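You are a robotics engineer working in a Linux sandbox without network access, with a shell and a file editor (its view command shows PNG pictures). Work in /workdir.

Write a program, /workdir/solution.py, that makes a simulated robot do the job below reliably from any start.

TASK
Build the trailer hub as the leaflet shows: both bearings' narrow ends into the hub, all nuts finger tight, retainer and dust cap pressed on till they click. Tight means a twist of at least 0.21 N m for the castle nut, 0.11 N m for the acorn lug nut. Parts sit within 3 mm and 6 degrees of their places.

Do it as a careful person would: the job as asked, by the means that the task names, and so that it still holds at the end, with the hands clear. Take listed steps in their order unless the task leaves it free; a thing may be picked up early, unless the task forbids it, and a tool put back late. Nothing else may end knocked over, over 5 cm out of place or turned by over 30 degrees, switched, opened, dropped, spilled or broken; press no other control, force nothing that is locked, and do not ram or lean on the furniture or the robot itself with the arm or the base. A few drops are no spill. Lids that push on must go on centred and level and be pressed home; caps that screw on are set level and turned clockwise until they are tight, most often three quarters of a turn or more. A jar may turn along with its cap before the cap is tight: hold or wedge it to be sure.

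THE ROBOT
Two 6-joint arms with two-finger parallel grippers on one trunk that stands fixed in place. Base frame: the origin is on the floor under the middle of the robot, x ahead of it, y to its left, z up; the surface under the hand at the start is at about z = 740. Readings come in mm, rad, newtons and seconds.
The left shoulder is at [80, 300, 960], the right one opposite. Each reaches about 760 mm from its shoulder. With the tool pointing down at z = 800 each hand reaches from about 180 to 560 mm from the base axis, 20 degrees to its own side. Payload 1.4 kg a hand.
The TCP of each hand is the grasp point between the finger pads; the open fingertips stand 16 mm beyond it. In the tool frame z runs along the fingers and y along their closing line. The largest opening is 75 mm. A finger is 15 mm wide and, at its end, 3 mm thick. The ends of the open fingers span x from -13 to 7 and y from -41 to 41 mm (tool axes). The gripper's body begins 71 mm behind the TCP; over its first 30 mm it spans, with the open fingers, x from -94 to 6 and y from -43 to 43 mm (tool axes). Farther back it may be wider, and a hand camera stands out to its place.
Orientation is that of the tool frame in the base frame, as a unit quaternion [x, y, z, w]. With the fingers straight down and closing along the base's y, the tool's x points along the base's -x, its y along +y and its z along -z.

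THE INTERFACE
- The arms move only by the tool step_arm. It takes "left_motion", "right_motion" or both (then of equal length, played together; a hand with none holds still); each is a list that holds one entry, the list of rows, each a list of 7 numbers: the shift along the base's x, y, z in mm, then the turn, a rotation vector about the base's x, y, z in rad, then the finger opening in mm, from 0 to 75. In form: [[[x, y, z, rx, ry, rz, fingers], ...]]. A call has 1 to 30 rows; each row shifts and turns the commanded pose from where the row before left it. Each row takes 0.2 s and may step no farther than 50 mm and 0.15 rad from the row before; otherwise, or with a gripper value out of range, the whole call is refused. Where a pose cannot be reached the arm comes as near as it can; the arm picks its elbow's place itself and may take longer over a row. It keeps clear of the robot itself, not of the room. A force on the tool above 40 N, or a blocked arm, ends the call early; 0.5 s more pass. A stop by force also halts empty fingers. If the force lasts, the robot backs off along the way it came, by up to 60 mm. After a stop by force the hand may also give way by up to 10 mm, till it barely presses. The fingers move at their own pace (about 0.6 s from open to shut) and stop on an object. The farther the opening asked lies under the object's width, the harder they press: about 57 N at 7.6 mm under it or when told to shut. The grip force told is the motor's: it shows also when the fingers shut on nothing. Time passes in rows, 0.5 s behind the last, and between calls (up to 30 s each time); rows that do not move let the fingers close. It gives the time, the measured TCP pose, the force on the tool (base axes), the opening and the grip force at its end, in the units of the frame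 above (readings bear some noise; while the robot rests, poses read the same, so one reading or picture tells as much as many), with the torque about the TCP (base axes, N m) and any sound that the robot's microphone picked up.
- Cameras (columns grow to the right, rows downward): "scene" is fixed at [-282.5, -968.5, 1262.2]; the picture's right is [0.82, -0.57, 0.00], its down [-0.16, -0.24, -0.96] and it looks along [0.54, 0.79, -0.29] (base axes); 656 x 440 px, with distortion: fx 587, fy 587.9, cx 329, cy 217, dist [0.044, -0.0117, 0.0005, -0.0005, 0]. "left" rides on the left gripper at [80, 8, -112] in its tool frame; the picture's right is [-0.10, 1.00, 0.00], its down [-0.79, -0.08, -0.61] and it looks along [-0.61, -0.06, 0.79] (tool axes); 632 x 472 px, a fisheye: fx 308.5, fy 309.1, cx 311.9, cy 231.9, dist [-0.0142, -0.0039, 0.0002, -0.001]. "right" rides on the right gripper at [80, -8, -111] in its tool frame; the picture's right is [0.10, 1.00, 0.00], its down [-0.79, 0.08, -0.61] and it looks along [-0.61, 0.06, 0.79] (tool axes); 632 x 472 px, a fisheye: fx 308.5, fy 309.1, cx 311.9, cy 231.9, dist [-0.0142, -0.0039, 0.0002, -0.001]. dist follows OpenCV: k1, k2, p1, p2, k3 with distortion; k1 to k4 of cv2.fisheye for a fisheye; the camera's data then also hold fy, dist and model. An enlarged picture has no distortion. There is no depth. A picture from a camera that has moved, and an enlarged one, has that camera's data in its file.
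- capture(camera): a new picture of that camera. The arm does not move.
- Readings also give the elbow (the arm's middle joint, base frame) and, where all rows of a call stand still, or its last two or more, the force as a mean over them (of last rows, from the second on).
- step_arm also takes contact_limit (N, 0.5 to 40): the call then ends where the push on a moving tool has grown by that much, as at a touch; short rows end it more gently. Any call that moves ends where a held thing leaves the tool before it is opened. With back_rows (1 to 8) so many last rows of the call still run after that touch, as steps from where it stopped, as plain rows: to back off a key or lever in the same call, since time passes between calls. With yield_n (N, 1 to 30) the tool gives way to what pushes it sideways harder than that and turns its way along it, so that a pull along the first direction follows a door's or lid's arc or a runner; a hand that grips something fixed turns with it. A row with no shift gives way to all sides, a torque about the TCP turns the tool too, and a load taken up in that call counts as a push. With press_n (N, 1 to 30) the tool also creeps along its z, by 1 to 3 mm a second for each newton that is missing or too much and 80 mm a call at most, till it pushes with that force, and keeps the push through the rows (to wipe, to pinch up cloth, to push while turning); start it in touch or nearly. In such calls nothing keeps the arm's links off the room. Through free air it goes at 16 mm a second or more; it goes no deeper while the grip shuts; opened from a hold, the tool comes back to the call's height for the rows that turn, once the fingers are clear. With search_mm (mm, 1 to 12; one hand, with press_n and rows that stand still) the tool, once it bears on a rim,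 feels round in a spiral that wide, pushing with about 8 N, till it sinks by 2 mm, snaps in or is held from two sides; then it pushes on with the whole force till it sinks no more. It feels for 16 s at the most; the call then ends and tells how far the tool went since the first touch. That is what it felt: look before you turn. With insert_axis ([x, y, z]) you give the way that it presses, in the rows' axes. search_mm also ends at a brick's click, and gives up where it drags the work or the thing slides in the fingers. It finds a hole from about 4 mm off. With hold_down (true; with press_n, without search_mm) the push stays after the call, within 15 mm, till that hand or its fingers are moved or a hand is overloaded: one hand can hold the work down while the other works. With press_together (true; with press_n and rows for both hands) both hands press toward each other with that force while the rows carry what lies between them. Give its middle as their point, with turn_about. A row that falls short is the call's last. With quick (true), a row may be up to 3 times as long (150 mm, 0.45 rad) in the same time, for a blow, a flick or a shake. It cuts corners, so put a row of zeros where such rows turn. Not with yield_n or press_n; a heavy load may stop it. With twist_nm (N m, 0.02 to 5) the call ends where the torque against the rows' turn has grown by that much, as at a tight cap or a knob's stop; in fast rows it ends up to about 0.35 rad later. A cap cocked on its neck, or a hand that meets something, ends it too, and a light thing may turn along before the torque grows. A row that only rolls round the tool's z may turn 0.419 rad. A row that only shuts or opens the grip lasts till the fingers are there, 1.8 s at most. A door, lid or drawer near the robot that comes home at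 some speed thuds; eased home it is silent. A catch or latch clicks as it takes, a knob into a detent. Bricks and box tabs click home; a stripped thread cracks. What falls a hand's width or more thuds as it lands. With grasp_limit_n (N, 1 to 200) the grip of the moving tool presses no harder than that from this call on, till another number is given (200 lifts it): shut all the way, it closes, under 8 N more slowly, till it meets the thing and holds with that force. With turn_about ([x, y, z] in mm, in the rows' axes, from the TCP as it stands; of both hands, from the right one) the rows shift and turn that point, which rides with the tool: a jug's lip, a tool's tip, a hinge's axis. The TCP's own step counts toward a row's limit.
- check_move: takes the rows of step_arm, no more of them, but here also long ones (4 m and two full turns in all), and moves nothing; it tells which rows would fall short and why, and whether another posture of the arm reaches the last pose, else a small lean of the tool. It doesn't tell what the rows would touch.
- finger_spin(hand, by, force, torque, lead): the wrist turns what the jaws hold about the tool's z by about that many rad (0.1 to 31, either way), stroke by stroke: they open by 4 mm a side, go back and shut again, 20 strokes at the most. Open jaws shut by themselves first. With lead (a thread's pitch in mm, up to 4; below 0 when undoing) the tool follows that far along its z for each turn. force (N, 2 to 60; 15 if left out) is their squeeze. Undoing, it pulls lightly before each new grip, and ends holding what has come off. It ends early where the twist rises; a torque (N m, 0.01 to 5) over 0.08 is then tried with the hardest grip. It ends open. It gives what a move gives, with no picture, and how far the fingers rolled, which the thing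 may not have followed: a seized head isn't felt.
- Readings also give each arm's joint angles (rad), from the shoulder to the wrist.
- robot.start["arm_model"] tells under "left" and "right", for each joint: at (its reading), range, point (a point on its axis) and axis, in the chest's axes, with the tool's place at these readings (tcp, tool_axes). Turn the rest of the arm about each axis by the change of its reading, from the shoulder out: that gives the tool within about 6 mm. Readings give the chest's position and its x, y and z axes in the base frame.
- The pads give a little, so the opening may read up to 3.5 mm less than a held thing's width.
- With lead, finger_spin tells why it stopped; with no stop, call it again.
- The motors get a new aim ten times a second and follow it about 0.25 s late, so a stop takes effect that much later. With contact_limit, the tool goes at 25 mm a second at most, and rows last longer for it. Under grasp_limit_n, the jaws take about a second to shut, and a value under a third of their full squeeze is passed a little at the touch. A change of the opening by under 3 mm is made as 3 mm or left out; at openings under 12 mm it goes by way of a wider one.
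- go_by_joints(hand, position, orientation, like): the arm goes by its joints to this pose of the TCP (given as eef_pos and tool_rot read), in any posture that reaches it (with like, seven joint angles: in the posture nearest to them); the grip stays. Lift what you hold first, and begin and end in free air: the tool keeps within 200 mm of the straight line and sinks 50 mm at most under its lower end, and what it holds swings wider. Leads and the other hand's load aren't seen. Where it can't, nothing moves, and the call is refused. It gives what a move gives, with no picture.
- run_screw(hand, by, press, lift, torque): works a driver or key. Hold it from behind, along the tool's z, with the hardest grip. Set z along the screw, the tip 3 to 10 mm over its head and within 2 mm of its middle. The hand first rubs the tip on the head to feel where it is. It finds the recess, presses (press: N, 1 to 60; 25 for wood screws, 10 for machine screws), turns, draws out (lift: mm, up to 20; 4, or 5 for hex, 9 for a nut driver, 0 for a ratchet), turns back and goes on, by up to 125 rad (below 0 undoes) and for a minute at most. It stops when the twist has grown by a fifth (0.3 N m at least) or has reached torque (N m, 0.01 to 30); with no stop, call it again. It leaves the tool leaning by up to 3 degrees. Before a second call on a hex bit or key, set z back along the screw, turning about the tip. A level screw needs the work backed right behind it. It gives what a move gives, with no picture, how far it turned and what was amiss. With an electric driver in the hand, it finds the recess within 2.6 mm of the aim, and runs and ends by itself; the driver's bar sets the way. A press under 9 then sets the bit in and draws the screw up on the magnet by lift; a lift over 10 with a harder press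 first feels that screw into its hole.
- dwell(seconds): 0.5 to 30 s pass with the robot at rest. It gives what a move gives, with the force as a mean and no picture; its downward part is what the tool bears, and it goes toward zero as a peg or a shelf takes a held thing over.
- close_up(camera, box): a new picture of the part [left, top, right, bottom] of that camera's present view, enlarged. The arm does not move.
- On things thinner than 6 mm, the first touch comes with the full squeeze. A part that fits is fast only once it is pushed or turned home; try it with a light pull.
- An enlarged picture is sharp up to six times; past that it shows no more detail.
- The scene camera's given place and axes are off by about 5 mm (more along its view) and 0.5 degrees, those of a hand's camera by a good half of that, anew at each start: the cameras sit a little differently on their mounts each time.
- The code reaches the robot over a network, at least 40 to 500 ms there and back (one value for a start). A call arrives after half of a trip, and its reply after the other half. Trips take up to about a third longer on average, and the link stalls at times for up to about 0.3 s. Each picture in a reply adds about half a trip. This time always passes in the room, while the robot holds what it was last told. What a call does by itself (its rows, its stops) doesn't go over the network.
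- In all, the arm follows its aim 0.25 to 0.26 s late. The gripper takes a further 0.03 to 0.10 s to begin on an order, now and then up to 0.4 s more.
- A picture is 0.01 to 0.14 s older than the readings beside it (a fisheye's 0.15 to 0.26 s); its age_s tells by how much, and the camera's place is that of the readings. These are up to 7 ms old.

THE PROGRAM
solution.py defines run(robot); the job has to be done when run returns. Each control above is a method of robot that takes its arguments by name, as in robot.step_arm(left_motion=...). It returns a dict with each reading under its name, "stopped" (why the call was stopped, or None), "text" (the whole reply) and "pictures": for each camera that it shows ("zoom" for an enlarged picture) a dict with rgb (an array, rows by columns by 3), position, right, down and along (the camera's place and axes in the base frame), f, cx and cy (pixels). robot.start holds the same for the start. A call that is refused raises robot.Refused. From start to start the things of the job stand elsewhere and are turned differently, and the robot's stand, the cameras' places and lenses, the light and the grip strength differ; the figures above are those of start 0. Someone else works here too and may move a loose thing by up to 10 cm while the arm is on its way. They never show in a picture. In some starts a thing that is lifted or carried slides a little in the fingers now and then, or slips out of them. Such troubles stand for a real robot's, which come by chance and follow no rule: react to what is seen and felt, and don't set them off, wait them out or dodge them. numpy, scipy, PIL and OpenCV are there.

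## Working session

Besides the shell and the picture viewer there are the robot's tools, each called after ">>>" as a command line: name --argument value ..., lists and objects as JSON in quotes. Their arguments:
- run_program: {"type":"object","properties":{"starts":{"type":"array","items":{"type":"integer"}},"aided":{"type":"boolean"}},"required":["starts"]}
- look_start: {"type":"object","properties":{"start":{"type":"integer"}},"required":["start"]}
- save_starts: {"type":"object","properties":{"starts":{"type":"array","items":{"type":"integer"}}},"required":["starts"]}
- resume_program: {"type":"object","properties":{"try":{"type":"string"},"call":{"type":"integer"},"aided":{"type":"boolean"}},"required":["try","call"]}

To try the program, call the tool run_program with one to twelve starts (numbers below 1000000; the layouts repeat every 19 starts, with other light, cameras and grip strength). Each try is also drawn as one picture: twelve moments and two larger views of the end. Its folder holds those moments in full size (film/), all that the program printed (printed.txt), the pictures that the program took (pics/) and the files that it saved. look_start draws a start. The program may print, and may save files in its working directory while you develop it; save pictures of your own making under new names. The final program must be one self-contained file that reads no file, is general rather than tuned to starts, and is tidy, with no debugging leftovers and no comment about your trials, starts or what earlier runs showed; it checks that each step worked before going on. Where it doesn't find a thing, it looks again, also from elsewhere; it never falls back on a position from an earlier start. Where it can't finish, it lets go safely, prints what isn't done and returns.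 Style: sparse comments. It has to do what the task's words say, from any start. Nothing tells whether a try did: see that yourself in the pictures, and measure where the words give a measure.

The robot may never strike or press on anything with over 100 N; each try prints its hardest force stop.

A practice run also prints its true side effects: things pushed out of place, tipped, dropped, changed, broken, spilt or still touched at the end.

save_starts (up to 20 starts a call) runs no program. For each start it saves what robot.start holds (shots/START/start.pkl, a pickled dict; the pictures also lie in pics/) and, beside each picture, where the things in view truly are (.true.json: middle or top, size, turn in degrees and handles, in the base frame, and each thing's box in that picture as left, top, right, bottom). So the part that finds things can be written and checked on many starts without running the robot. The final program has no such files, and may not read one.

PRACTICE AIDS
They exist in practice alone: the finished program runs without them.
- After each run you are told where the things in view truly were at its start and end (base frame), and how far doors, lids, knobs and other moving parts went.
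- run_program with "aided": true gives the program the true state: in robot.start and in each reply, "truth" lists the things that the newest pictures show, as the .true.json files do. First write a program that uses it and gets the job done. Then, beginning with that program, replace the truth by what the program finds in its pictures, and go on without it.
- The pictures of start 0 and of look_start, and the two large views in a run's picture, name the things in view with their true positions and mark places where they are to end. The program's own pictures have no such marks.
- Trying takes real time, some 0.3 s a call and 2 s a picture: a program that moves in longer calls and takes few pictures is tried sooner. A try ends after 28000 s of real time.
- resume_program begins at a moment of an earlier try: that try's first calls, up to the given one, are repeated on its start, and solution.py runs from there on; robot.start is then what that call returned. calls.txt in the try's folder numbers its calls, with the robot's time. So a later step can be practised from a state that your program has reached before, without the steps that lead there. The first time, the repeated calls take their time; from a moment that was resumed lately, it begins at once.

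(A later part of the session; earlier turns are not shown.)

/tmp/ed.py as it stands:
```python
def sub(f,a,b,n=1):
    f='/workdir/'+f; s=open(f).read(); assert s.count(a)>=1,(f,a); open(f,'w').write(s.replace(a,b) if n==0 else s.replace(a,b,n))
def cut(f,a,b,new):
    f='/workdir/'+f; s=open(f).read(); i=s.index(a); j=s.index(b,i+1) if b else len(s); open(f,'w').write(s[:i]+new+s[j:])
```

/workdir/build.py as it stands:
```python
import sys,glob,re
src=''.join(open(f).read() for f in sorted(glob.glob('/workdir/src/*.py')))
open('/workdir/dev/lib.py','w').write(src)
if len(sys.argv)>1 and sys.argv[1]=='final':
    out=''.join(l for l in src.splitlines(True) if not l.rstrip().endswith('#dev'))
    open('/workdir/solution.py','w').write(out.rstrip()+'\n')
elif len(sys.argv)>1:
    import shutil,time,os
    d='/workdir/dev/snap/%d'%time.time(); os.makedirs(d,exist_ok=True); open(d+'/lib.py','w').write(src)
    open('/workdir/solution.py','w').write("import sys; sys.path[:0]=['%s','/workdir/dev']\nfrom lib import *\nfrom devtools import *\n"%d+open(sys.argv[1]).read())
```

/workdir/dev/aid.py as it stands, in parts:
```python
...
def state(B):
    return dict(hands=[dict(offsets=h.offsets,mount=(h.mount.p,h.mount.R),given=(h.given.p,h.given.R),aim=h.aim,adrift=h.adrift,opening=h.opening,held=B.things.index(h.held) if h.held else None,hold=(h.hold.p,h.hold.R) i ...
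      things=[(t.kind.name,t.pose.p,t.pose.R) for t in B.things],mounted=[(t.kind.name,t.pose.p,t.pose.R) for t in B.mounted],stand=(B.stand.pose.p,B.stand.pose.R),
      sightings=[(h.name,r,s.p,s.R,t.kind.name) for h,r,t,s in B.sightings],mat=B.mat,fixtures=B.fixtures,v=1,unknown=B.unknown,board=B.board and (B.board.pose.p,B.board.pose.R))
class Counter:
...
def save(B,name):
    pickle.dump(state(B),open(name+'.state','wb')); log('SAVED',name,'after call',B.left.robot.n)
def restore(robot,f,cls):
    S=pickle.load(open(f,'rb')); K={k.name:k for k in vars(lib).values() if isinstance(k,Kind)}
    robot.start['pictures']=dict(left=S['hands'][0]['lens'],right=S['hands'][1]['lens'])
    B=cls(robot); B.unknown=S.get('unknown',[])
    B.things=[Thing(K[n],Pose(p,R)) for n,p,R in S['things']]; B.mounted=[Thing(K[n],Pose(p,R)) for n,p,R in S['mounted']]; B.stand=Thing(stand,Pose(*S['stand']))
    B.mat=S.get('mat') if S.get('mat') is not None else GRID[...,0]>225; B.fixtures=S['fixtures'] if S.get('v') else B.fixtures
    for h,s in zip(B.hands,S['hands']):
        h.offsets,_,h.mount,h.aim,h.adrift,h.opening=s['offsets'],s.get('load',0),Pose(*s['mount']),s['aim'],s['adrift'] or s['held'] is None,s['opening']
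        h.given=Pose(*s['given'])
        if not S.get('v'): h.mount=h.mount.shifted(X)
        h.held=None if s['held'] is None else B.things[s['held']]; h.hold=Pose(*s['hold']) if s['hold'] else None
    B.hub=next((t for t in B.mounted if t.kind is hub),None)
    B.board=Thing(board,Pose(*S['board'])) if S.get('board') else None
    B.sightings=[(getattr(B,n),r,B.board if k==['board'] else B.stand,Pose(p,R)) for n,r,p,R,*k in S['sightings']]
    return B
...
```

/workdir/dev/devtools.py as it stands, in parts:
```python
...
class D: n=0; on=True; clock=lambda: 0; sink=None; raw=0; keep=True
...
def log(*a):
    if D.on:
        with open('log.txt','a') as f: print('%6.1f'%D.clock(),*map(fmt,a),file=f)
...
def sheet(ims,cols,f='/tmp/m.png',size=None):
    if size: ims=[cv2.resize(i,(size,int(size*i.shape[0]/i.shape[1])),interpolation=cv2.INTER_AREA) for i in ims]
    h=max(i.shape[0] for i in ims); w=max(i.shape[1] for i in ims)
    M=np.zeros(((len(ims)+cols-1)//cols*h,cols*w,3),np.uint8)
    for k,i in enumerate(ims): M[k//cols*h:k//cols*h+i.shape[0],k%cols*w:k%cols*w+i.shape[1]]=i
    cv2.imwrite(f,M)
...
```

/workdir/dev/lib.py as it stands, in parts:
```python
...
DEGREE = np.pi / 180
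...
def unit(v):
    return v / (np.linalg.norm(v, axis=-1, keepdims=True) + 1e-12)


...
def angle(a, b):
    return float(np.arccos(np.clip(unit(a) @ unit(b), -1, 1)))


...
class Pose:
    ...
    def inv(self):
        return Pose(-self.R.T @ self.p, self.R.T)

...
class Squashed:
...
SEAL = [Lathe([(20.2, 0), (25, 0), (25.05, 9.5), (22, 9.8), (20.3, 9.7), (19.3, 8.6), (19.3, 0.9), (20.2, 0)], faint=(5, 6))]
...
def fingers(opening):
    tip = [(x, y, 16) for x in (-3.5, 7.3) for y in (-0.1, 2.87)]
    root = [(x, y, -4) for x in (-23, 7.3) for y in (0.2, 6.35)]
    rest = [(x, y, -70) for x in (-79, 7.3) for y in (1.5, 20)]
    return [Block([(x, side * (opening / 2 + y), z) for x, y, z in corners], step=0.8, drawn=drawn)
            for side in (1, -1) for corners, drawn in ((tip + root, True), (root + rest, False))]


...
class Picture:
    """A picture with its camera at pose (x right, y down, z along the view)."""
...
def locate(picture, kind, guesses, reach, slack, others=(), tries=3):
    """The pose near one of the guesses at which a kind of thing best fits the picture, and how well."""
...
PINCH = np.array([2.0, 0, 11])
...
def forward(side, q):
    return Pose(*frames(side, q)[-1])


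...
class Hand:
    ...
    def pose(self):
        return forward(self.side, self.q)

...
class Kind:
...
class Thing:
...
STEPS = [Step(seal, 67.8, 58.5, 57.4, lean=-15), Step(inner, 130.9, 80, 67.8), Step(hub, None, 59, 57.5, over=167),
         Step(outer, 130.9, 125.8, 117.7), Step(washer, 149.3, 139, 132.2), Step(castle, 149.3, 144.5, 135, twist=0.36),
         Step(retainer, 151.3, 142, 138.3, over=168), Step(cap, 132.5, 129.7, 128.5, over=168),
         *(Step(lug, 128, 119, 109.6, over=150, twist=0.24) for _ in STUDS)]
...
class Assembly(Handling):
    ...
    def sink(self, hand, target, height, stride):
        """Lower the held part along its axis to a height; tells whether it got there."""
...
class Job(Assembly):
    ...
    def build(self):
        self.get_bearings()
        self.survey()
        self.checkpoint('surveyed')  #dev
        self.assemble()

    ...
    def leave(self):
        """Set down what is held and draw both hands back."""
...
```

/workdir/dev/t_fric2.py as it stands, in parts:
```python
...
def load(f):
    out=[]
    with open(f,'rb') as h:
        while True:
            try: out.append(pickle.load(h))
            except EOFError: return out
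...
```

```bash
cd /workdir && cat > dev/x17.py <<'EOF'
from aid import *
import devtools, traceback, time
class Abort(Exception): pass
class Dev(Job):
    troubles=0
    def checkpoint(self,name):
        if name=='trouble':
            self.troubles+=1; name='trouble%d'%self.troubles
        try: save(self,name)
        except Exception as e: log('nosave',repr(e))
        if self.troubles>=LIMIT or devtools.D.clock()>3600: raise Abort()
LIMIT=8
def run(robot):
    job=Dev(Counter(robot))
    try:
        try: job.build(); print('DONE troubles',job.troubles,'cpu',int(time.process_time()))
        except Trouble as t: print('Stopped',t,len(job.mounted)); log(traceback.format_exc())
        job.leave()
    except Exception as e:
        log(traceback.format_exc()); print('FAILED',repr(e),len(job.mounted))
EOF
python3 - <<'EOF'
import sys; sys.path.insert(0,'/tmp')
from ed import *
sub('dev/aid.py',"mat=B.mat,","started=B.started and (B.started.kind.name,B.started.pose.p,B.started.pose.R),clicked=[s.clicked for s in STEPS],mat=B.mat,")
sub('dev/aid.py',"    B.hub=next(","    if S.get('started'): B.started=Thing(K[S['started'][0]],Pose(*S['started'][1:]))\n    for s,c in zip(STEPS,S.get('clicked',[])): s.clicked=c\n    B.hub=next(")
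EOF
python3 build.py dev/x17.py && cd dev && timeout 300 python3 dry.py 0 0 2>&1 | cut -c1-400
```

```text
0 13 OK t946 p144 cpu32 GRE-15 INN+35 re:cas re:ret HUB+15 OUT+35 re:was WAS+15 CAS+15 w15/190 RET+15 DUS+15 LUG-45 w15/190 re:lug LUG-35 w15/190 re:lug LUG+15 w15/190 re:lug LUG-35 w10/190 re:lug LUG+15 w10/190 
```

>>> run_program --starts '[19,21,24,27,29,32]' --aided true

```text
start 19: the program ran to its end; ended at 393 s after 239 calls; force stops 0; side effects: wj seal is still touched; picture: runs/048_start19/film.png
truly, at the start (base frame, mm): hub grease seal middle [276.0, -129.0, 745.0], turned -108.0 degrees; tapered hub bearing middle [454.0, -177.0, 757.0], turned -34.0 degrees; alloy wheel hub middle [389.0, 363.0, 777.0], turned 4.0 degrees; tapered hub bearing middle [350.0, -230.0, 757.0], turned -90.0 degrees; spindle washer middle [435.0, -240.0, 759.0], turned -90.0 degrees; castle nut middle [515.0, 171.0, 754.0], turned -21.0 degrees; nut retainer middle [519.0, 88.0, 754.0], turned 88.0 degrees; hub dust cap middle [280.0, 187.0, 758.0], turned -99.0 degrees; acorn lug nut middle [585.0, -192.0, 750.0], turned -145.0 degrees; acorn lug nut middle [582.0, -135.0, 750.0], turned 133.0 degrees; acorn lug nut middle [406.0, -10.0, 752.0], turned 123.0 degrees; acorn lug nut middle [369.0, -117.0, 760.0], turned 5.0 degrees; acorn lug nut middle [488.0, -303.0, 750.0], turned 100.0 degrees; hub parts board middle [425.0, -155.0, 749.0], turned -90.0 degrees; leaflet middle [753.0, 110.0, 873.0], turned -104.0 degrees
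truly, at the end (base frame, mm): hub grease seal middle [291.0, 62.0, 786.0], turned 126.0 degrees; tapered hub bearing middle [454.0, -177.0, 757.0], turned -34.0 degrees; alloy wheel hub middle [389.0, 363.0, 777.0], turned 4.0 degrees; tapered hub bearing middle [350.0, -230.0, 757.0], turned -90.0 degrees; spindle washer middle [435.0, -240.0, 759.0], turned -90.0 degrees; castle nut middle [515.0, 171.0, 754.0], turned -21.0 degrees; nut retainer middle [519.0, 88.0, 754.0], turned 88.0 degrees; hub dust cap middle [280.0, 187.0, 758.0], turned -99.0 degrees; acorn lug nut middle [585.0, -192.0, 750.0], turned -145.0 degrees; acorn lug nut middle [582.0, -135.0, 750.0], turned 133.0 degrees; acorn lug nut middle [406.0, -10.0, 752.0], turned 123.0 degrees; acorn lug nut middle [369.0, -117.0, 760.0], turned 5.0 degrees; acorn lug nut middle [488.0, -303.0, 750.0], turned 100.0 degrees; hub parts board middle [425.0, -155.0, 749.0], turned -90.0 degrees
FAILED Abort() 0

start 21: the program ran to its end; ended at 439 s after 273 calls; force stops 0; side effects: wj seal is still touched; picture: runs/048_start21/film.png
truly, at the start (base frame, mm): hub grease seal middle [244.0, 370.0, 745.0], turned -85.0 degrees; tapered hub bearing middle [337.0, -32.0, 757.0], turned -138.0 degrees; alloy wheel hub middle [392.0, 498.0, 777.0], turned 173.0 degrees; tapered hub bearing middle [266.0, -113.0, 757.0], turned -94.0 degrees; spindle washer middle [350.0, -130.0, 759.0], turned -94.0 degrees; castle nut middle [294.0, 305.0, 748.0], turned 57.0 degrees; nut retainer middle [568.0, -88.0, 747.0], turned 147.0 degrees; hub dust cap middle [252.0, 497.0, 758.0], turned 118.0 degrees; acorn lug nut middle [307.0, 225.0, 750.0], turned 170.0 degrees; acorn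 lug nut middle [437.0, -206.0, 750.0], turned 149.0 degrees; acorn lug nut middle [486.0, -3.0, 750.0], turned -9.0 degrees; acorn lug nut middle [235.0, 125.0, 750.0], turned -42.0 degrees; acorn lug nut middle [533.0, 172.0, 750.0], turned 120.0 degrees; hub parts board middle [347.0, -44.0, 749.0], turned -94.0 degrees; leaflet middle [707.0, 279.0, 873.0], turned -93.0 degrees
truly, at the end (base frame, mm): hub grease seal middle [456.0, 408.0, 786.0], turned 48.0 degrees; tapered hub bearing middle [337.0, -32.0, 757.0], turned -138.0 degrees; alloy wheel hub middle [391.0, 500.0, 777.0], turned 173.0 degrees; tapered hub bearing middle [266.0, -113.0, 757.0], turned -94.0 degrees; spindle washer middle [350.0, -130.0, 759.0], turned -94.0 degrees; castle nut middle [229.0, 272.0, 748.0], turned 50.0 degrees; nut retainer middle [568.0, -88.0, 747.0], turned 147.0 degrees; hub dust cap middle [252.0, 497.0, 758.0], turned 118.0 degrees; acorn lug nut middle [307.0, 225.0, 750.0], turned 170.0 degrees; acorn lug nut middle [437.0, -206.0, 750.0], turned 149.0 degrees; acorn lug nut middle [486.0, -3.0, 750.0], turned -9.0 degrees; acorn lug nut middle [235.0, 125.0, 750.0], turned -42.0 degrees; acorn lug nut middle [533.0, 172.0, 750.0], turned 120.0 degrees; leaflet middle [707.0, 279.0, 873.0], turned -93.0 degrees
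FAILED Abort() 0

start 24: the program ran to its end; ended at 288 s after 128 calls; force stops 0; side effects: wj seal is still touched; picture: runs/048_start24/film.png
truly, at the start (base frame, mm): hub grease seal middle [341.0, 168.0, 751.0], turned 106.0 degrees; tapered hub bearing middle [492.0, 128.0, 757.0], turned -120.0 degrees; alloy wheel hub middle [508.0, 450.0, 777.0], turned -47.0 degrees; tapered hub bearing middle [411.0, -26.0, 757.0], turned -83.0 degrees; spindle washer middle [497.0, -26.0, 759.0], turned -83.0 degrees; castle nut middle [357.0, 320.0, 748.0], turned 40.0 degrees; nut retainer middle [550.0, 38.0, 757.0], turned -175.0 degrees; hub dust cap middle [319.0, 423.0, 758.0], turned -110.0 degrees; acorn lug nut middle [415.0, 290.0, 750.0], turned -164.0 degrees; acorn lug nut middle [596.0, -118.0, 750.0], turned 65.0 degrees; acorn lug nut middle [640.0, 297.0, 750.0], turned 176.0 degrees; acorn lug nut middle [542.0, -127.0, 750.0], turned 72.0 degrees; acorn lug nut middle [289.0, 24.0, 750.0], turned 118.0 degrees; hub parts board middle [477.0, 57.0, 749.0], turned -83.0 degrees; leaflet middle [812.0, 326.0, 873.0], turned -95.0 degrees; copper head gasket middle [380.0, -695.0, 755.0], turned -90.0 degrees
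truly, at the end (base frame, mm): hub grease seal middle [350.0, 167.0, 1004.0], turned 104.0 degrees; tapered hub bearing middle [492.0, 128.0, 757.0], turned -120.0 degrees; alloy wheel hub middle [508.0, 450.0, 777.0], turned -47.0 degrees; tapered hub bearing middle [411.0, -26.0, 757.0], turned -83.0 degrees; spindle washer middle [497.0, -26.0, 759.0], turned -83.0 degrees; castle nut middle [357.0, 320.0, 748.0], turned 40.0 degrees; nut retainer middle [550.0, 38.0, 757.0], turned -175.0 degrees; hub dust cap middle [319.0, 423.0, 758.0], turned -110.0 degrees; acorn lug nut middle [415.0, 290.0, 750.0], turned -164.0 degrees; acorn lug nut middle [596.0, -118.0, 750.0], turned 65.0 degrees; acorn lug nut middle [640.0, 297.0, 750.0], turned 176.0 degrees; acorn lug nut middle [542.0, -127.0, 750.0], turned 72.0 degrees; acorn lug nut middle [289.0, 24.0, 750.0], turned 118.0 degrees; hub parts board middle [477.0, 57.0, 749.0], turned -83.0 degrees
FAILED Abort() 0

start 27: the program ran to its end; ended at 484 s after 284 calls; force stops 0; side effects: wj seal is still touched; picture: runs/048_start27/film.png
truly, at the start (base frame, mm): hub grease seal middle [320.0, -122.0, 745.0], turned -113.0 degrees; tapered hub bearing middle [323.0, 285.0, 747.0], turned 150.0 degrees; alloy wheel hub middle [411.0, 590.0, 777.0], turned 35.0 degrees; tapered hub bearing middle [361.0, -18.0, 757.0], turned -93.0 degrees; spindle washer middle [445.0, -32.0, 759.0], turned -93.0 degrees; castle nut middle [588.0, 340.0, 748.0], turned 145.0 degrees; nut retainer middle [476.0, 36.0, 757.0], turned 178.0 degrees; hub dust cap middle [288.0, 388.0, 758.0], turned 99.0 degrees; acorn lug nut middle [394.0, 436.0, 750.0], turned 145.0 degrees; acorn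 lug nut middle [517.0, 437.0, 750.0], turned 50.0 degrees; acorn lug nut middle [452.0, -101.0, 750.0], turned -36.0 degrees; acorn lug nut middle [526.0, 35.0, 760.0], turned 89.0 degrees; acorn lug nut middle [567.0, -20.0, 750.0], turned 0.0 degrees; hub parts board middle [439.0, 54.0, 749.0], turned -93.0 degrees; leaflet middle [768.0, 305.0, 873.0], turned -100.0 degrees; copper head gasket middle [330.0, -695.0, 755.0], turned -90.0 degrees
truly, at the end (base frame, mm): hub grease seal middle [412.0, 150.0, 794.0], turned 60.0 degrees; tapered hub bearing middle [323.0, 285.0, 747.0], turned 150.0 degrees; alloy wheel hub middle [411.0, 590.0, 777.0], turned 35.0 degrees; tapered hub bearing middle [358.0, -21.0, 757.0], turned -91.0 degrees; spindle washer middle [443.0, -33.0, 759.0], turned -91.0 degrees; castle nut middle [588.0, 340.0, 748.0], turned 145.0 degrees; nut retainer middle [472.0, 35.0, 757.0], turned 180.0 degrees; hub dust cap middle [288.0, 388.0, 758.0], turned 99.0 degrees; acorn lug nut middle [394.0, 436.0, 750.0], turned 145.0 degrees; acorn lug nut middle [517.0, 437.0, 750.0], turned 50.0 degrees; acorn lug nut middle [452.0, -101.0, 750.0], turned -36.0 degrees; acorn lug nut middle [522.0, 35.0, 760.0], turned 91.0 degrees; acorn lug nut middle [567.0, -20.0, 750.0], turned 1.0 degrees; hub parts board middle [435.0, 52.0, 749.0], turned -91.0 degrees; leaflet middle [768.0, 305.0, 873.0], turned -100.0 degrees
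FAILED Abort() 0

start 29: the program ran to its end; ended at 416 s after 258 calls; force stops 0; side effects: wj seal is still touched; picture: runs/048_start29/film.png
truly, at the start (base frame, mm): hub grease seal middle [312.0, 413.0, 745.0], turned 89.0 degrees; tapered hub bearing middle [356.0, 343.0, 747.0], turned 110.0 degrees; alloy wheel hub middle [498.0, 435.0, 777.0], turned 6.0 degrees; tapered hub bearing middle [350.0, -80.0, 757.0], turned -90.0 degrees; spindle washer middle [435.0, -90.0, 759.0], turned -90.0 degrees; castle nut middle [299.0, 211.0, 748.0], turned 3.0 degrees; nut retainer middle [296.0, 81.0, 754.0], turned -103.0 degrees; hub dust cap middle [315.0, 576.0, 758.0], turned -67.0 degrees; acorn lug nut middle [275.0, 9.0, 750.0], turned -120.0 degrees; acorn lug nut middle [346.0, 178.0, 750.0], turned -141.0 degrees; acorn lug nut middle [539.0, -130.0, 759.0], turned -94.0 degrees; acorn lug nut middle [249.0, -60.0, 750.0], turned 107.0 degrees; acorn lug nut middle [574.0, 66.0, 750.0], turned 29.0 degrees; hub parts board middle [425.0, -5.0, 749.0], turned -90.0 degrees; leaflet middle [736.0, 155.0, 873.0], turned -97.0 degrees
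truly, at the end (base frame, mm): hub grease seal middle [313.0, 452.0, 782.0], turned -75.0 degrees; tapered hub bearing middle [356.0, 343.0, 747.0], turned 110.0 degrees; alloy wheel hub middle [498.0, 434.0, 777.0], turned 7.0 degrees; tapered hub bearing middle [350.0, -80.0, 757.0], turned -90.0 degrees; castle nut middle [299.0, 211.0, 748.0], turned 3.0 degrees; nut retainer middle [296.0, 81.0, 754.0], turned -103.0 degrees; hub dust cap middle [315.0, 576.0, 758.0], turned -67.0 degrees; acorn lug nut middle [275.0, 9.0, 750.0], turned -120.0 degrees; acorn lug nut middle [346.0, 178.0, 750.0], turned -141.0 degrees; acorn lug nut middle [539.0, -130.0, 759.0], turned -94.0 degrees; acorn lug nut middle [249.0, -60.0, 750.0], turned 107.0 degrees; acorn lug nut middle [574.0, 66.0, 750.0], turned 29.0 degrees
FAILED Abort() 0

start 32: the program ran to its end; ended at 80 s after 36 calls; force stops 0; side effects: none; picture: runs/048_start32/film.png
truly, at the start (base frame, mm): hub grease seal middle [319.0, -98.0, 755.0], turned 77.0 degrees; tapered hub bearing middle [319.0, 70.0, 747.0], turned 19.0 degrees; alloy wheel hub middle [444.0, 377.0, 777.0], turned -81.0 degrees; tapered hub bearing middle [350.0, -230.0, 757.0], turned -90.0 degrees; spindle washer middle [435.0, -240.0, 759.0], turned -90.0 degrees; castle nut middle [252.0, -121.0, 748.0], turned 132.0 degrees; nut retainer middle [584.0, -333.0, 747.0], turned -139.0 degrees; hub dust cap middle [268.0, 250.0, 758.0], turned -173.0 degrees; acorn lug nut middle [253.0, -204.0, 750.0], turned -37.0 degrees; acorn lug nut middle [478.0, 156.0, 760.0], turned -151.0 degrees; acorn lug nut middle [284.0, -8.0, 750.0], turned 124.0 degrees; acorn lug nut middle [567.0, -44.0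, 750.0], turned 93.0 degrees; acorn lug nut middle [575.0, -109.0, 750.0], turned -152.0 degrees; hub parts board middle [425.0, -155.0, 749.0], turned -90.0 degrees; leaflet middle [756.0, 85.0, 873.0], turned -79.0 degrees
truly, at the end (base frame, mm): hub grease seal middle [319.0, -98.0, 755.0], turned 77.0 degrees; tapered hub bearing middle [319.0, 70.0, 747.0], turned 19.0 degrees; alloy wheel hub middle [444.0, 377.0, 777.0], turned -81.0 degrees; tapered hub bearing middle [350.0, -230.0, 757.0], turned -90.0 degrees; spindle washer middle [435.0, -240.0, 759.0], turned -90.0 degrees; castle nut middle [252.0, -121.0, 748.0], turned 132.0 degrees; nut retainer middle [584.0, -333.0, 747.0], turned -139.0 degrees; hub dust cap middle [268.0, 250.0, 758.0], turned -173.0 degrees; acorn lug nut middle [253.0, -204.0, 750.0], turned -37.0 degrees; acorn lug nut middle [478.0, 156.0, 760.0], turned -151.0 degrees; acorn lug nut middle [284.0, -8.0, 750.0], turned 124.0 degrees; acorn lug nut middle [567.0, -44.0, 750.0], turned 93.0 degrees; acorn lug nut middle [575.0, -109.0, 750.0], turned -152.0 degrees
Stopped no free way 0
```

```bash
cd /workdir/runs; for s in 19 21 24 27 29 32; do echo == $s; grep -E "TROUBLE|STEP|!" 048_start$s/log.txt | cut -c1-200 | head -12; done; sed -n '/STEP 0/,/TROUBLE/p' 048_start19/log.txt | cut -c1-170 | head -50
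```

```text
== 19
 186.5 STEP 0 grease seal
 202.0 TROUBLE grease seal 0 held badly ['fit', 'bring_on']
 235.5 TROUBLE grease seal 1 held badly ['fit', 'bring_on']
 264.5 TROUBLE grease seal 2 held badly ['fit', 'bring_on']
 294.4 TROUBLE grease seal 3 held badly ['fit', 'bring_on']
 329.5 TROUBLE grease seal 4 held badly ['fit', 'bring_on']
 360.6 TROUBLE grease seal 5 held badly ['fit', 'bring_on']
 390.2    ! ['stopped in row 2 (left hand): the held thing left the tool; the commanded pose is now the measured one']
 390.2 TROUBLE grease seal 6 stopped in row 2 (left hand): the held thing left the tool; the commanded pose is now the measured one ['fit', 'fetch', 'take', 'withdraw', 'line', 'follow', 'send']
 393.0 TROUBLE grease seal 7 held badly ['fit', 'bring_on']
    import traceback; log('TROUBLE', step.kind.name, self.setbacks, trouble, [f.name for f in traceback.extract_tb(again.__traceback__)][1:]); self.checkpoint('trouble')  #dev
== 21
 199.2 STEP 0 grease seal
 214.7 TROUBLE grease seal 0 held badly ['fit', 'bring_on']
 247.7 TROUBLE grease seal 1 held badly ['fit', 'bring_on']
 282.4 TROUBLE grease seal 2 held badly ['fit', 'bring_on']
 312.2 TROUBLE grease seal 3 held badly ['fit', 'bring_on']
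 343.2 TROUBLE grease seal 4 held badly ['fit', 'bring_on']
 374.3 TROUBLE grease seal 5 held badly ['fit', 'bring_on']
 404.9 TROUBLE grease seal 6 held badly ['fit', 'bring_on']
 439.2 TROUBLE grease seal 7 held badly ['fit', 'bring_on']
    import traceback; log('TROUBLE', step.kind.name, self.setbacks, trouble, [f.name for f in traceback.extract_tb(again.__traceback__)][1:]); self.checkpoint('trouble')  #dev
== 24
 224.9 STEP 0 grease seal
 246.9 TROUBLE grease seal 0 held badly ['fit', 'bring_on']
 250.8 TROUBLE grease seal 1 nowhere to put the grease seal ['recover', 'set_down', 'put']
 258.2 TROUBLE grease seal 2 nowhere to put the grease seal ['recover', 'set_down', 'put']
 265.5 TROUBLE grease seal 3 held badly ['fit', 'bring_on']
 269.5 TROUBLE grease seal 4 nowhere to put the grease seal ['recover', 'set_down', 'put']
 276.7 TROUBLE grease seal 5 held badly ['fit', 'bring_on']
 280.6 TROUBLE grease seal 6 nowhere to put the grease seal ['recover', 'set_down', 'put']
 287.5 TROUBLE grease seal 7 held badly ['fit', 'bring_on']
    import traceback; log('TROUBLE', step.kind.name, self.setbacks, trouble, [f.name for f in traceback.extract_tb(again.__traceback__)][1:]); self.checkpoint('trouble')  #dev
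== 27
 225.6 STEP 0 grease seal
 259.4 TROUBLE grease seal 0 held badly ['fit', 'bring_on']
 292.3 TROUBLE grease seal 1 held badly ['fit', 'bring_on']
 325.4 TROUBLE grease seal 2 held badly ['fit', 'bring_on']
 358.6 TROUBLE grease seal 3 held badly ['fit', 'bring_on']
 388.4 TROUBLE grease seal 4 held badly ['fit', 'bring_on']
 420.5 TROUBLE grease seal 5 held badly ['fit', 'bring_on']
 452.4 TROUBLE grease seal 6 held badly ['fit', 'bring_on']
 483.5 TROUBLE grease seal 7 held badly ['fit', 'bring_on']
    import traceback; log('TROUBLE', step.kind.name, self.setbacks, trouble, [f.name for f in traceback.extract_tb(again.__traceback__)][1:]); self.checkpoint('trouble')  #dev
== 29
 195.2 STEP 0 grease seal
 210.7 TROUBLE grease seal 0 held badly ['fit', 'bring_on']
 241.7 TROUBLE grease seal 1 held badly ['fit', 'bring_on']
 271.0 TROUBLE grease seal 2 held badly ['fit', 'bring_on']
 301.9 TROUBLE grease seal 3 held badly ['fit', 'bring_on']
 332.9 TROUBLE grease seal 4 held badly ['fit', 'bring_on']
 365.3 TROUBLE grease seal 5 missed the grease seal ['fit', 'fetch', 'take']
 383.8 TROUBLE grease seal 6 held badly ['fit', 'bring_on']
 415.4 TROUBLE grease seal 7 held badly ['fit', 'bring_on']
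    import traceback; log('TROUBLE', step.kind.name, self.setbacks, trouble, [f.name for f in traceback.extract_tb(again.__traceback__)][1:]); self.checkpoint('trouble')  #dev
== 32
 186.5 STEP 0 grease seal
 186.5   travel left [ 280.82 -124.31  804.02] attempts 0 n 28
 192.0   see grease seal (array([-1.7 , -5.6 ,  7.96]), 0.8) 0.86
 193.8   see grease seal (array([2.06, 0.37, 0.92]), 0.8) 0.80
 195.6    settle [ 1.05 -0.71  0.43 -0.35 -0.09 -0.01] [-3.68 -0.    0.   -6.92 -6.58  0.  ]
 196.7    settle [ 0.81  0.08 -0.67  0.1  -0.26 -0.03] [ 0.    0.   -0.   -3.11  6.81  0.  ]
 197.7    settle [ 0.66 -0.04 -0.5   0.04 -0.19 -0.02] [ 0.    0.    0.   -3.11  4.82  0.  ]
 198.7   gripping, miss [-0.92 -0.03  0.18]
 202.0   lifted grease seal w 34.30 1.80
 202.0   feel grease seal [ 2.27 -0.08  0.18] [ 1.57 12.7   0.38] 0.56 w 34.30
 202.0 TROUBLE grease seal 0 held badly ['fit', 'bring_on']
```

```bash
cd /workdir/runs && for s in 19 21 24 27 29; do grep -E "feel|lifted" 048_start$s/log.txt | cut -c1-120 | head -5; done; tail -22 048_start32/log.txt | cut -c1-170; cat ../m.sh; ls 048_start19/tr | tail -n +20 | head -20
```

```text
 202.0   lifted grease seal w 34.30 1.80
 202.0   feel grease seal [ 2.27 -0.08  0.18] [ 1.57 12.7   0.38] 0.56 w 34.30
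 205.1   feel grease seal [ 0.12 -0.03 -0.1 ] [0.16 0.12 0.01] 0.53 w 34.30
 235.5   lifted grease seal w 32.40 2.90
 235.5   feel grease seal [ 1.93 -0.06 -1.51] [ 0.21 10.32 -0.03] 0.49 w 32.40
 214.7   lifted grease seal w 34.50 2.30
 214.7   feel grease seal [3.15 1.21 0.1 ] [ 0.42 12.    0.11] 0.58 w 34.50
 217.6   feel grease seal [-0.01 -0.08  0.1 ] [0.44 0.1  0.02] 0.57 w 34.50
 247.7   lifted grease seal w 32.20 3.70
 247.7   feel grease seal [ 4.18  0.14 -0.22] [ 0.28 13.2   0.07] 0.55 w 32.20
 246.9   lifted grease seal w 34.30 1.80
 246.9   feel grease seal [ 4.75  1.58 -3.28] [1.37 9.25 0.39] 0.51 w 34.30
 250.8   feel grease seal [ 0.88 -0.05 -1.31] [2.07 1.25 0.26] 0.50 w 34.30
 258.2   feel grease seal [-0.07 -0.03  0.02] [0.33 0.07 0.03] 0.50 w 34.30
 265.5   feel grease seal [-0.14 -0.01  0.16] [-0.33 -0.18 -0.04] 0.52 w 34.30
 259.4   lifted grease seal w 34.00 2.70
 259.4   feel grease seal [ 5.11  0.45 -2.45] [ 0.54 11.09  0.16] 0.51 w 34.00
 262.4   feel grease seal [ 0.33  0.06 -0.76] [-0.21  0.25 -0.01] 0.49 w 34.00
 292.3   lifted grease seal w 34.50 2.40
 292.3   feel grease seal [3.01 0.12 1.53] [ 0.51 11.05  0.28] 0.55 w 34.50
 210.7   lifted grease seal w 34.30 2.10
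 210.7   feel grease seal [0.87 0.73 0.1 ] [ 0.7  10.72  0.22] 0.57 w 34.30
 213.6   feel grease seal [ 0.13 -0.05 -0.01] [0.32 0.21 0.03] 0.57 w 34.30
 241.7   lifted grease seal w 33.10 2.60
 241.7   feel grease seal [0.79 1.72 0.14] [ 1.27 10.95  0.42] 0.56 w 33.10
  73.1   seen stand left [-1.89 -1.25  2.47] 0.71
  73.1 calibrate left [-0.01 -0.18 -0.98  0.24  1.04 -0.99] [454.91 102.9   -0.  ] rms [0.7  0.54 0.56 0.37 0.38 0.52]
  73.1 Traceback (most recent call last):
  File "solution.py", line 19, in run
    try: job.build(); print('DONE troubles',job.troubles,'cpu',int(time.process_time()))
         ~~~~~~~~~^^
  File "/workdir/dev/snap/1798465972/lib.py", line 2086, in build
    self.get_bearings()
    ~~~~~~~~~~~~~~~~~^^
  File "/workdir/dev/snap/1798465972/lib.py", line 1097, in get_bearings
    self.study_stand(hand, count)
    ~~~~~~~~~~~~~~~~^^^^^^^^^^^^^
  File "/workdir/dev/snap/1798465972/lib.py", line 1078, in study_stand
    self.travel(hand, max(poses, key=lambda pose: min(
    ~~~~~~~~~~~^^^^^^^^^^^^^^^^^^^^^^^^^^^^^^^^^^^^^^^
        np.linalg.norm((inverse(hand.side, pose) - q) * [1, 2, 2, 1, 1, 0.4]) for q in seen)))
        ^^^^^^^^^^^^^^^^^^^^^^^^^^^^^^^^^^^^^^^^^^^^^^^^^^^^^^^^^^^^^^^^^^^^^^^^^^^^^^^^^^^^^^
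  File "/workdir/dev/snap/1798465972/lib.py", line 844, in travel
    raise Trouble("no free way")
lib.Trouble: no free way

  73.1   travel left [ 340.96  453.34 1173.83] attempts 0 n 45
#!/bin/bash
# m.sh run cols size [first last]
python3 - "$@" <<'P'
import sys,glob,cv2; sys.path.insert(0,'/workdir/dev')
from devtools import sheet
r=glob.glob('/workdir/runs/'+sys.argv[1]+'*')[0]; fs=sorted(glob.glob(r+'/tr/*.jpg'))
if len(sys.argv)>5: fs=[f for f in fs if int(sys.argv[4])<=int(f.split('/')[-1][:3])<=int(sys.argv[5])]
elif len(sys.argv)>4: fs=[f for f in fs if any(k in f.split('/')[-1] for k in sys.argv[4].split(','))]
sheet([cv2.imread(f) for f in fs],int(sys.argv[2]),size=int(sys.argv[3]))
P
020_dustcap.jpg
021_greaseseal.jpg
022_lugnut.jpg
023_outerbearing.jpg
024_lugnut.jpg
025_washer.jpg
026_board.jpg
027_retainer.jpg
028_lugnut.jpg
029_lugnut.jpg
030_lugnut.jpg
031_board.jpg
032_washer.jpg
033_board.jpg
034_innerbearing.jpg
035_stand.jpg
036_castlenut.jpg
037_greaseseal.jpg
038_greaseseal.jpg
039_greaseseal.jpg
```

```bash
cd /workdir && ./m.sh 048_start19 3 420 37 42
```

```text
(no output)
```

View /tmp/m.png

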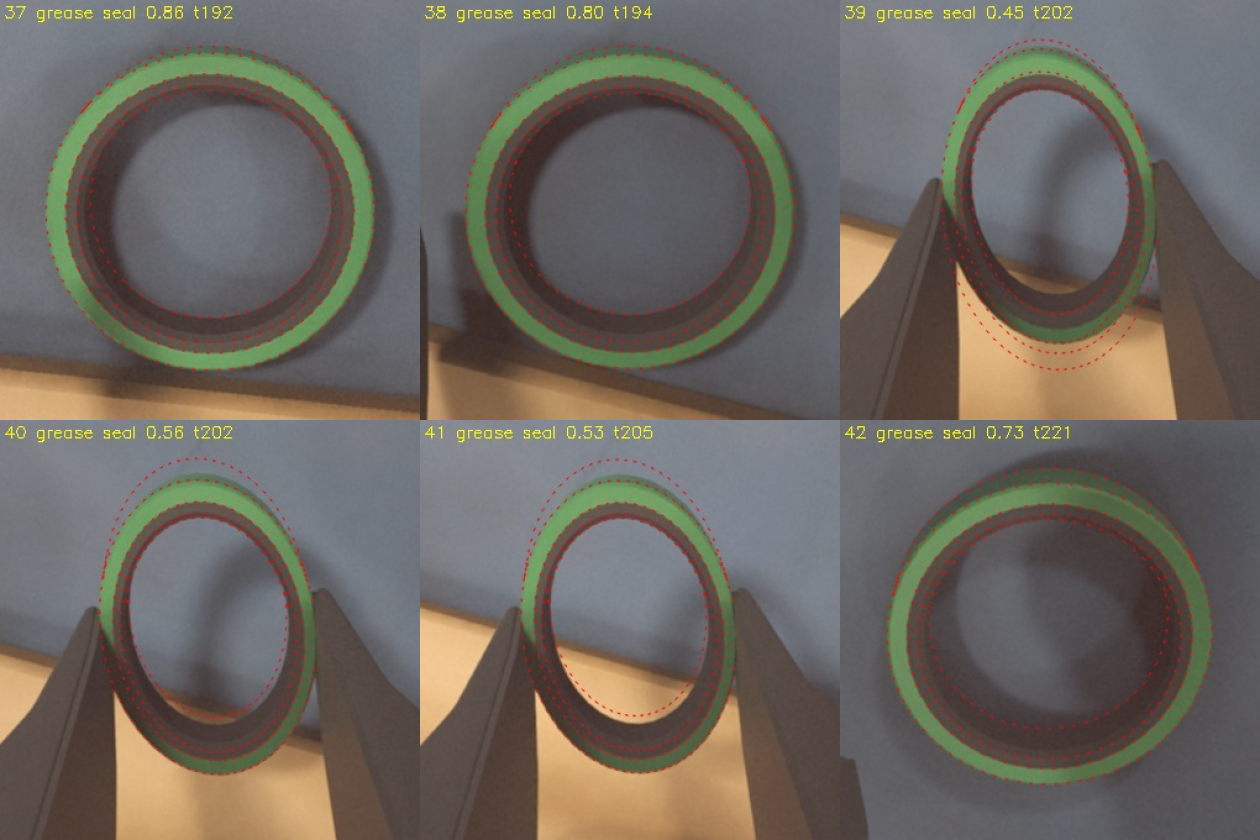

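```bash
cd /workdir && cat > dev/t_seal.py <<'EOF'
import sys,glob,pickle; sys.path.insert(0,'/workdir/dev')
from lib import *
import devtools; devtools.D.on=False; devtools.D.sink=[]
ims=[]
for r in sorted(glob.glob('/workdir/runs/048_start*')):
    n=0
    for f in sorted(glob.glob(r+'/raw/*.pkl')):
        o=pickle.load(open(f,'rb'))
        if not 30<o['width']<40: continue
        tool=forward(o['side'],o['read']+o['offsets']); p=Picture(o['data'],tool@Pose(*o['mount'])); w=o['width']
        T=[t for t in o['truth'] if 'seal' in t['name']]
        res=[]
        for sx in (0.96,1.0,1.04,1.1):
          for dy in (0,):
            k=Kind('s',[Squashed(SEAL[0],(sx,(w+dy)/50,1))],27,9.6)
            y=unit(tool.R[:,1]*[1,1,0]); R=np.c_[np.cross(y,Z),y,Z]
            g=Pose(tool@PINCH-6*Z,R)
            pose,s=locate(p,k,[g],8,(3,0.08),[(fingers(w),tool)])
            res.append('%.2f: %.2f t%.0f %s'%(sx,s,angle(pose.axis,Z)/DEGREE,(g.inv@pose.p).round(1)))
            if sx==1.0: ims.append(devtools.D.sink[-1])
        print(r[-7:],f[-7:-4],w,T and T[0]['tilt'],' | '.join(res)); n+=1
        if n>1: break
devtools.sheet(ims,5,size=300)
EOF
python3 dev/t_seal.py
```

```text
start19 051 34.3 0 0.96: 0.69 t1 [-2.   0.4 -0.4] | 1.00: 0.74 t2 [-1.5  0.3 -2.5] | 1.04: 0.58 t6 [-1.7  0.2 -3.1] | 1.10: 0.46 t3 [-0.5  0.2  0.1]
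start19 052 34.3 0 0.96: 0.69 t1 [-2.   0.4 -0.4] | 1.00: 0.71 t1 [-1.5  0.3 -2.5] | 1.04: 0.50 t5 [-1.6  0.3 -2. ] | 1.10: 0.44 t3 [-0.6  0.2  0.2]
start21 054 34.5 0 0.96: 0.71 t2 [-2.3  0.4 -0.1] | 1.00: 0.76 t1 [-1.9  0.3 -2.1] | 1.04: 0.67 t5 [-2.1  0.2 -2.7] | 1.10: 0.41 t3 [-0.6  0.5 -1.1]
start21 055 34.5 0 0.96: 0.70 t2 [-2.3  0.4 -0.3] | 1.00: 0.75 t1 [-1.9  0.3 -2.3] | 1.04: 0.65 t5 [-2.   0.2 -3. ] | 1.10: 0.42 t3 [-0.6  0.4 -1.2]
start24 053 34.3 16 0.96: 0.43 t7 [ 4.9 -0.5 -2.4] | 1.00: 0.45 t6 [ 6.1 -0.7 -4.4] | 1.04: 0.41 t5 [ 2.3 -0.6  1. ] | 1.10: 0.44 t4 [-1.2  0.5  4.6]
start24 054 34.3 16 0.96: 0.46 t10 [ 5.1 -0.6 -3. ] | 1.00: 0.39 t7 [ 1.6 -0.5  2. ] | 1.04: 0.38 t5 [-1.1  0.2  4.4] | 1.10: 0.49 t6 [-1.9  0.3  3.3]
start27 078 34.0 0 0.96: 0.73 t1 [-5.7  0.6  1.5] | 1.00: 0.63 t3 [-5.2  0.5 -0.6] | 1.04: 0.52 t7 [-5.4  0.4 -0.6] | 1.10: 0.42 t5 [-4.   0.7  1.6]
start27 079 34.0 0 0.96: 0.70 t1 [-5.7  0.6  1.3] | 1.00: 0.60 t2 [-5.1  0.4 -0.9] | 1.04: 0.49 t8 [-5.6  0.3 -0.8] | 1.10: 0.39 t4 [-3.9  0.6  1.5]
start29 057 34.3 0 0.96: 0.68 t3 [ 0.6  0.5 -1.3] | 1.00: 0.76 t1 [ 0.9  0.3 -3.1] | 1.04: 0.68 t4 [ 1.   0.2 -4.1] | 1.10: 0.37 t1 [ 2.8  1.  -0.5]
start29 058 34.3 0 0.96: 0.69 t3 [ 0.5  0.4 -1.2] | 1.00: 0.75 t1 [ 1.   0.3 -3.2] | 1.04: 0.67 t4 [ 1.   0.1 -4.2] | 1.10: 0.37 t1 [ 2.8  0.8 -1.3]
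```

View /tmp/m.png

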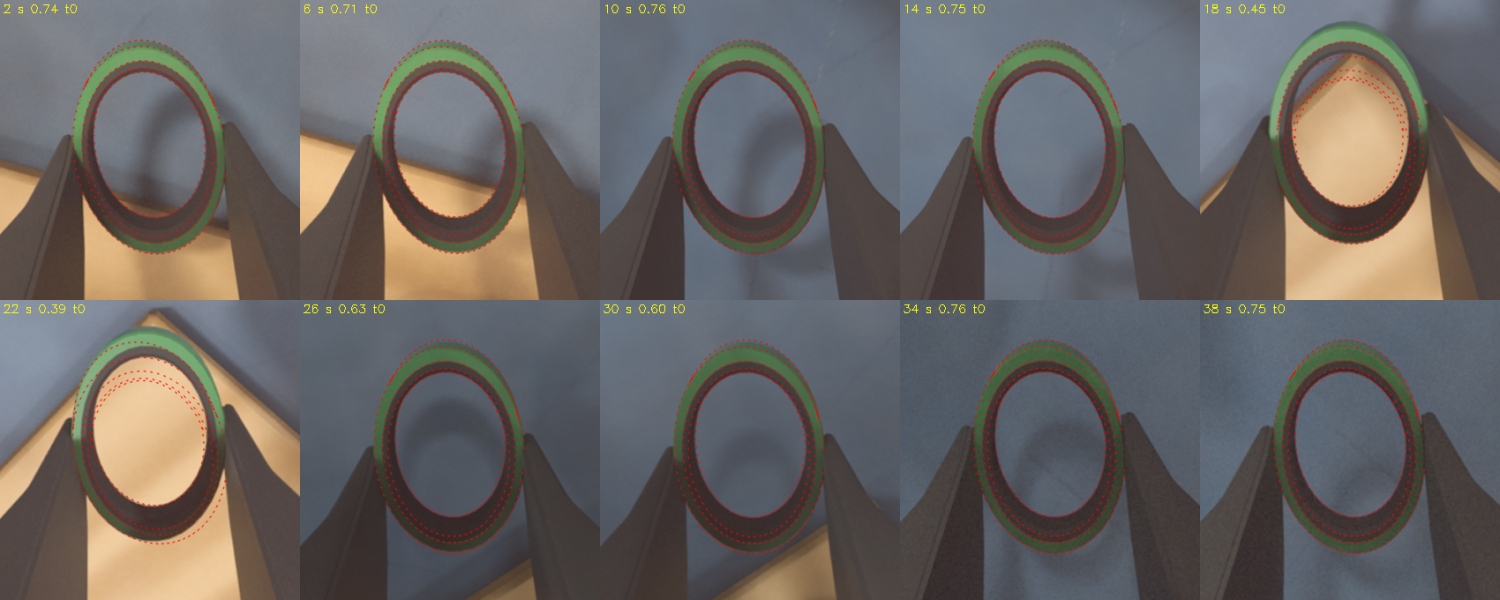

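```bash
cd /workdir && grep -l "feel grease" runs/*/log.txt | tail -8; for f in $(grep -l "feel grease" runs/0[0-3]*/log.txt | tail -3); do grep "feel grease" $f | head -3 | cut -c1-120; done; grep -n "travel" runs/048_start32/log.txt | tail -4; grep -c . runs/048_start32/log.txt; grep -E "STEP 0" runs/048*/log.txt; grep -h "attempts" runs/048*/log.txt | awk '{print $(NF-2)}' | sort -n | tail -20 | tr '\n' ' '
```

```text
runs/019_start2/log.txt
runs/020_start2/log.txt
runs/023_start2/log.txt
runs/048_start19/log.txt
runs/048_start21/log.txt
runs/048_start24/log.txt
runs/048_start27/log.txt
runs/048_start29/log.txt
 102.4   feel grease seal [ 0.47 -2.23 -0.63] [0.33 0.46 0.  ] 0.57 w 47.70
 109.8   feel grease seal [ 0.05  0.   -0.04] [-0.12  0.15 -0.  ] 0.55 w 47.70
 111.4   feel grease seal [-0.01 -0.01 -0.03] [-0.07 -0.16  0.  ] 0.56 w 47.70
 118.7   feel grease seal [-0.01 -0.01  0.09] [0.13 0.1  0.  ] 0.56 w 47.70
  99.5   feel grease seal [-0.76 -0.35 -0.61] [ 2.24 -3.8   0.57] 0.59 w 47.70
 106.8   feel grease seal [ 0.06 -0.03 -0.26] [ 0.3  -0.2   0.09] 0.55 w 47.70
25:  67.0   travel left [458.57  97.8  949.6 ] attempts 0 n 43
39:    self.travel(hand, max(poses, key=lambda pose: min(
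43:  File "/workdir/dev/snap/1798465972/lib.py", line 844, in travel
47:  73.1   travel left [ 340.96  453.34 1173.83] attempts 0 n 45
46
runs/048_start19/log.txt: 186.5 STEP 0 grease seal
runs/048_start21/log.txt: 199.2 STEP 0 grease seal
runs/048_start24/log.txt: 224.9 STEP 0 grease seal
runs/048_start27/log.txt: 225.6 STEP 0 grease seal
runs/048_start29/log.txt: 195.2 STEP 0 grease seal
0 0 0 0 0 0 0 0 0 0 0 2 2 2 2 2 2 4 10 46 
```

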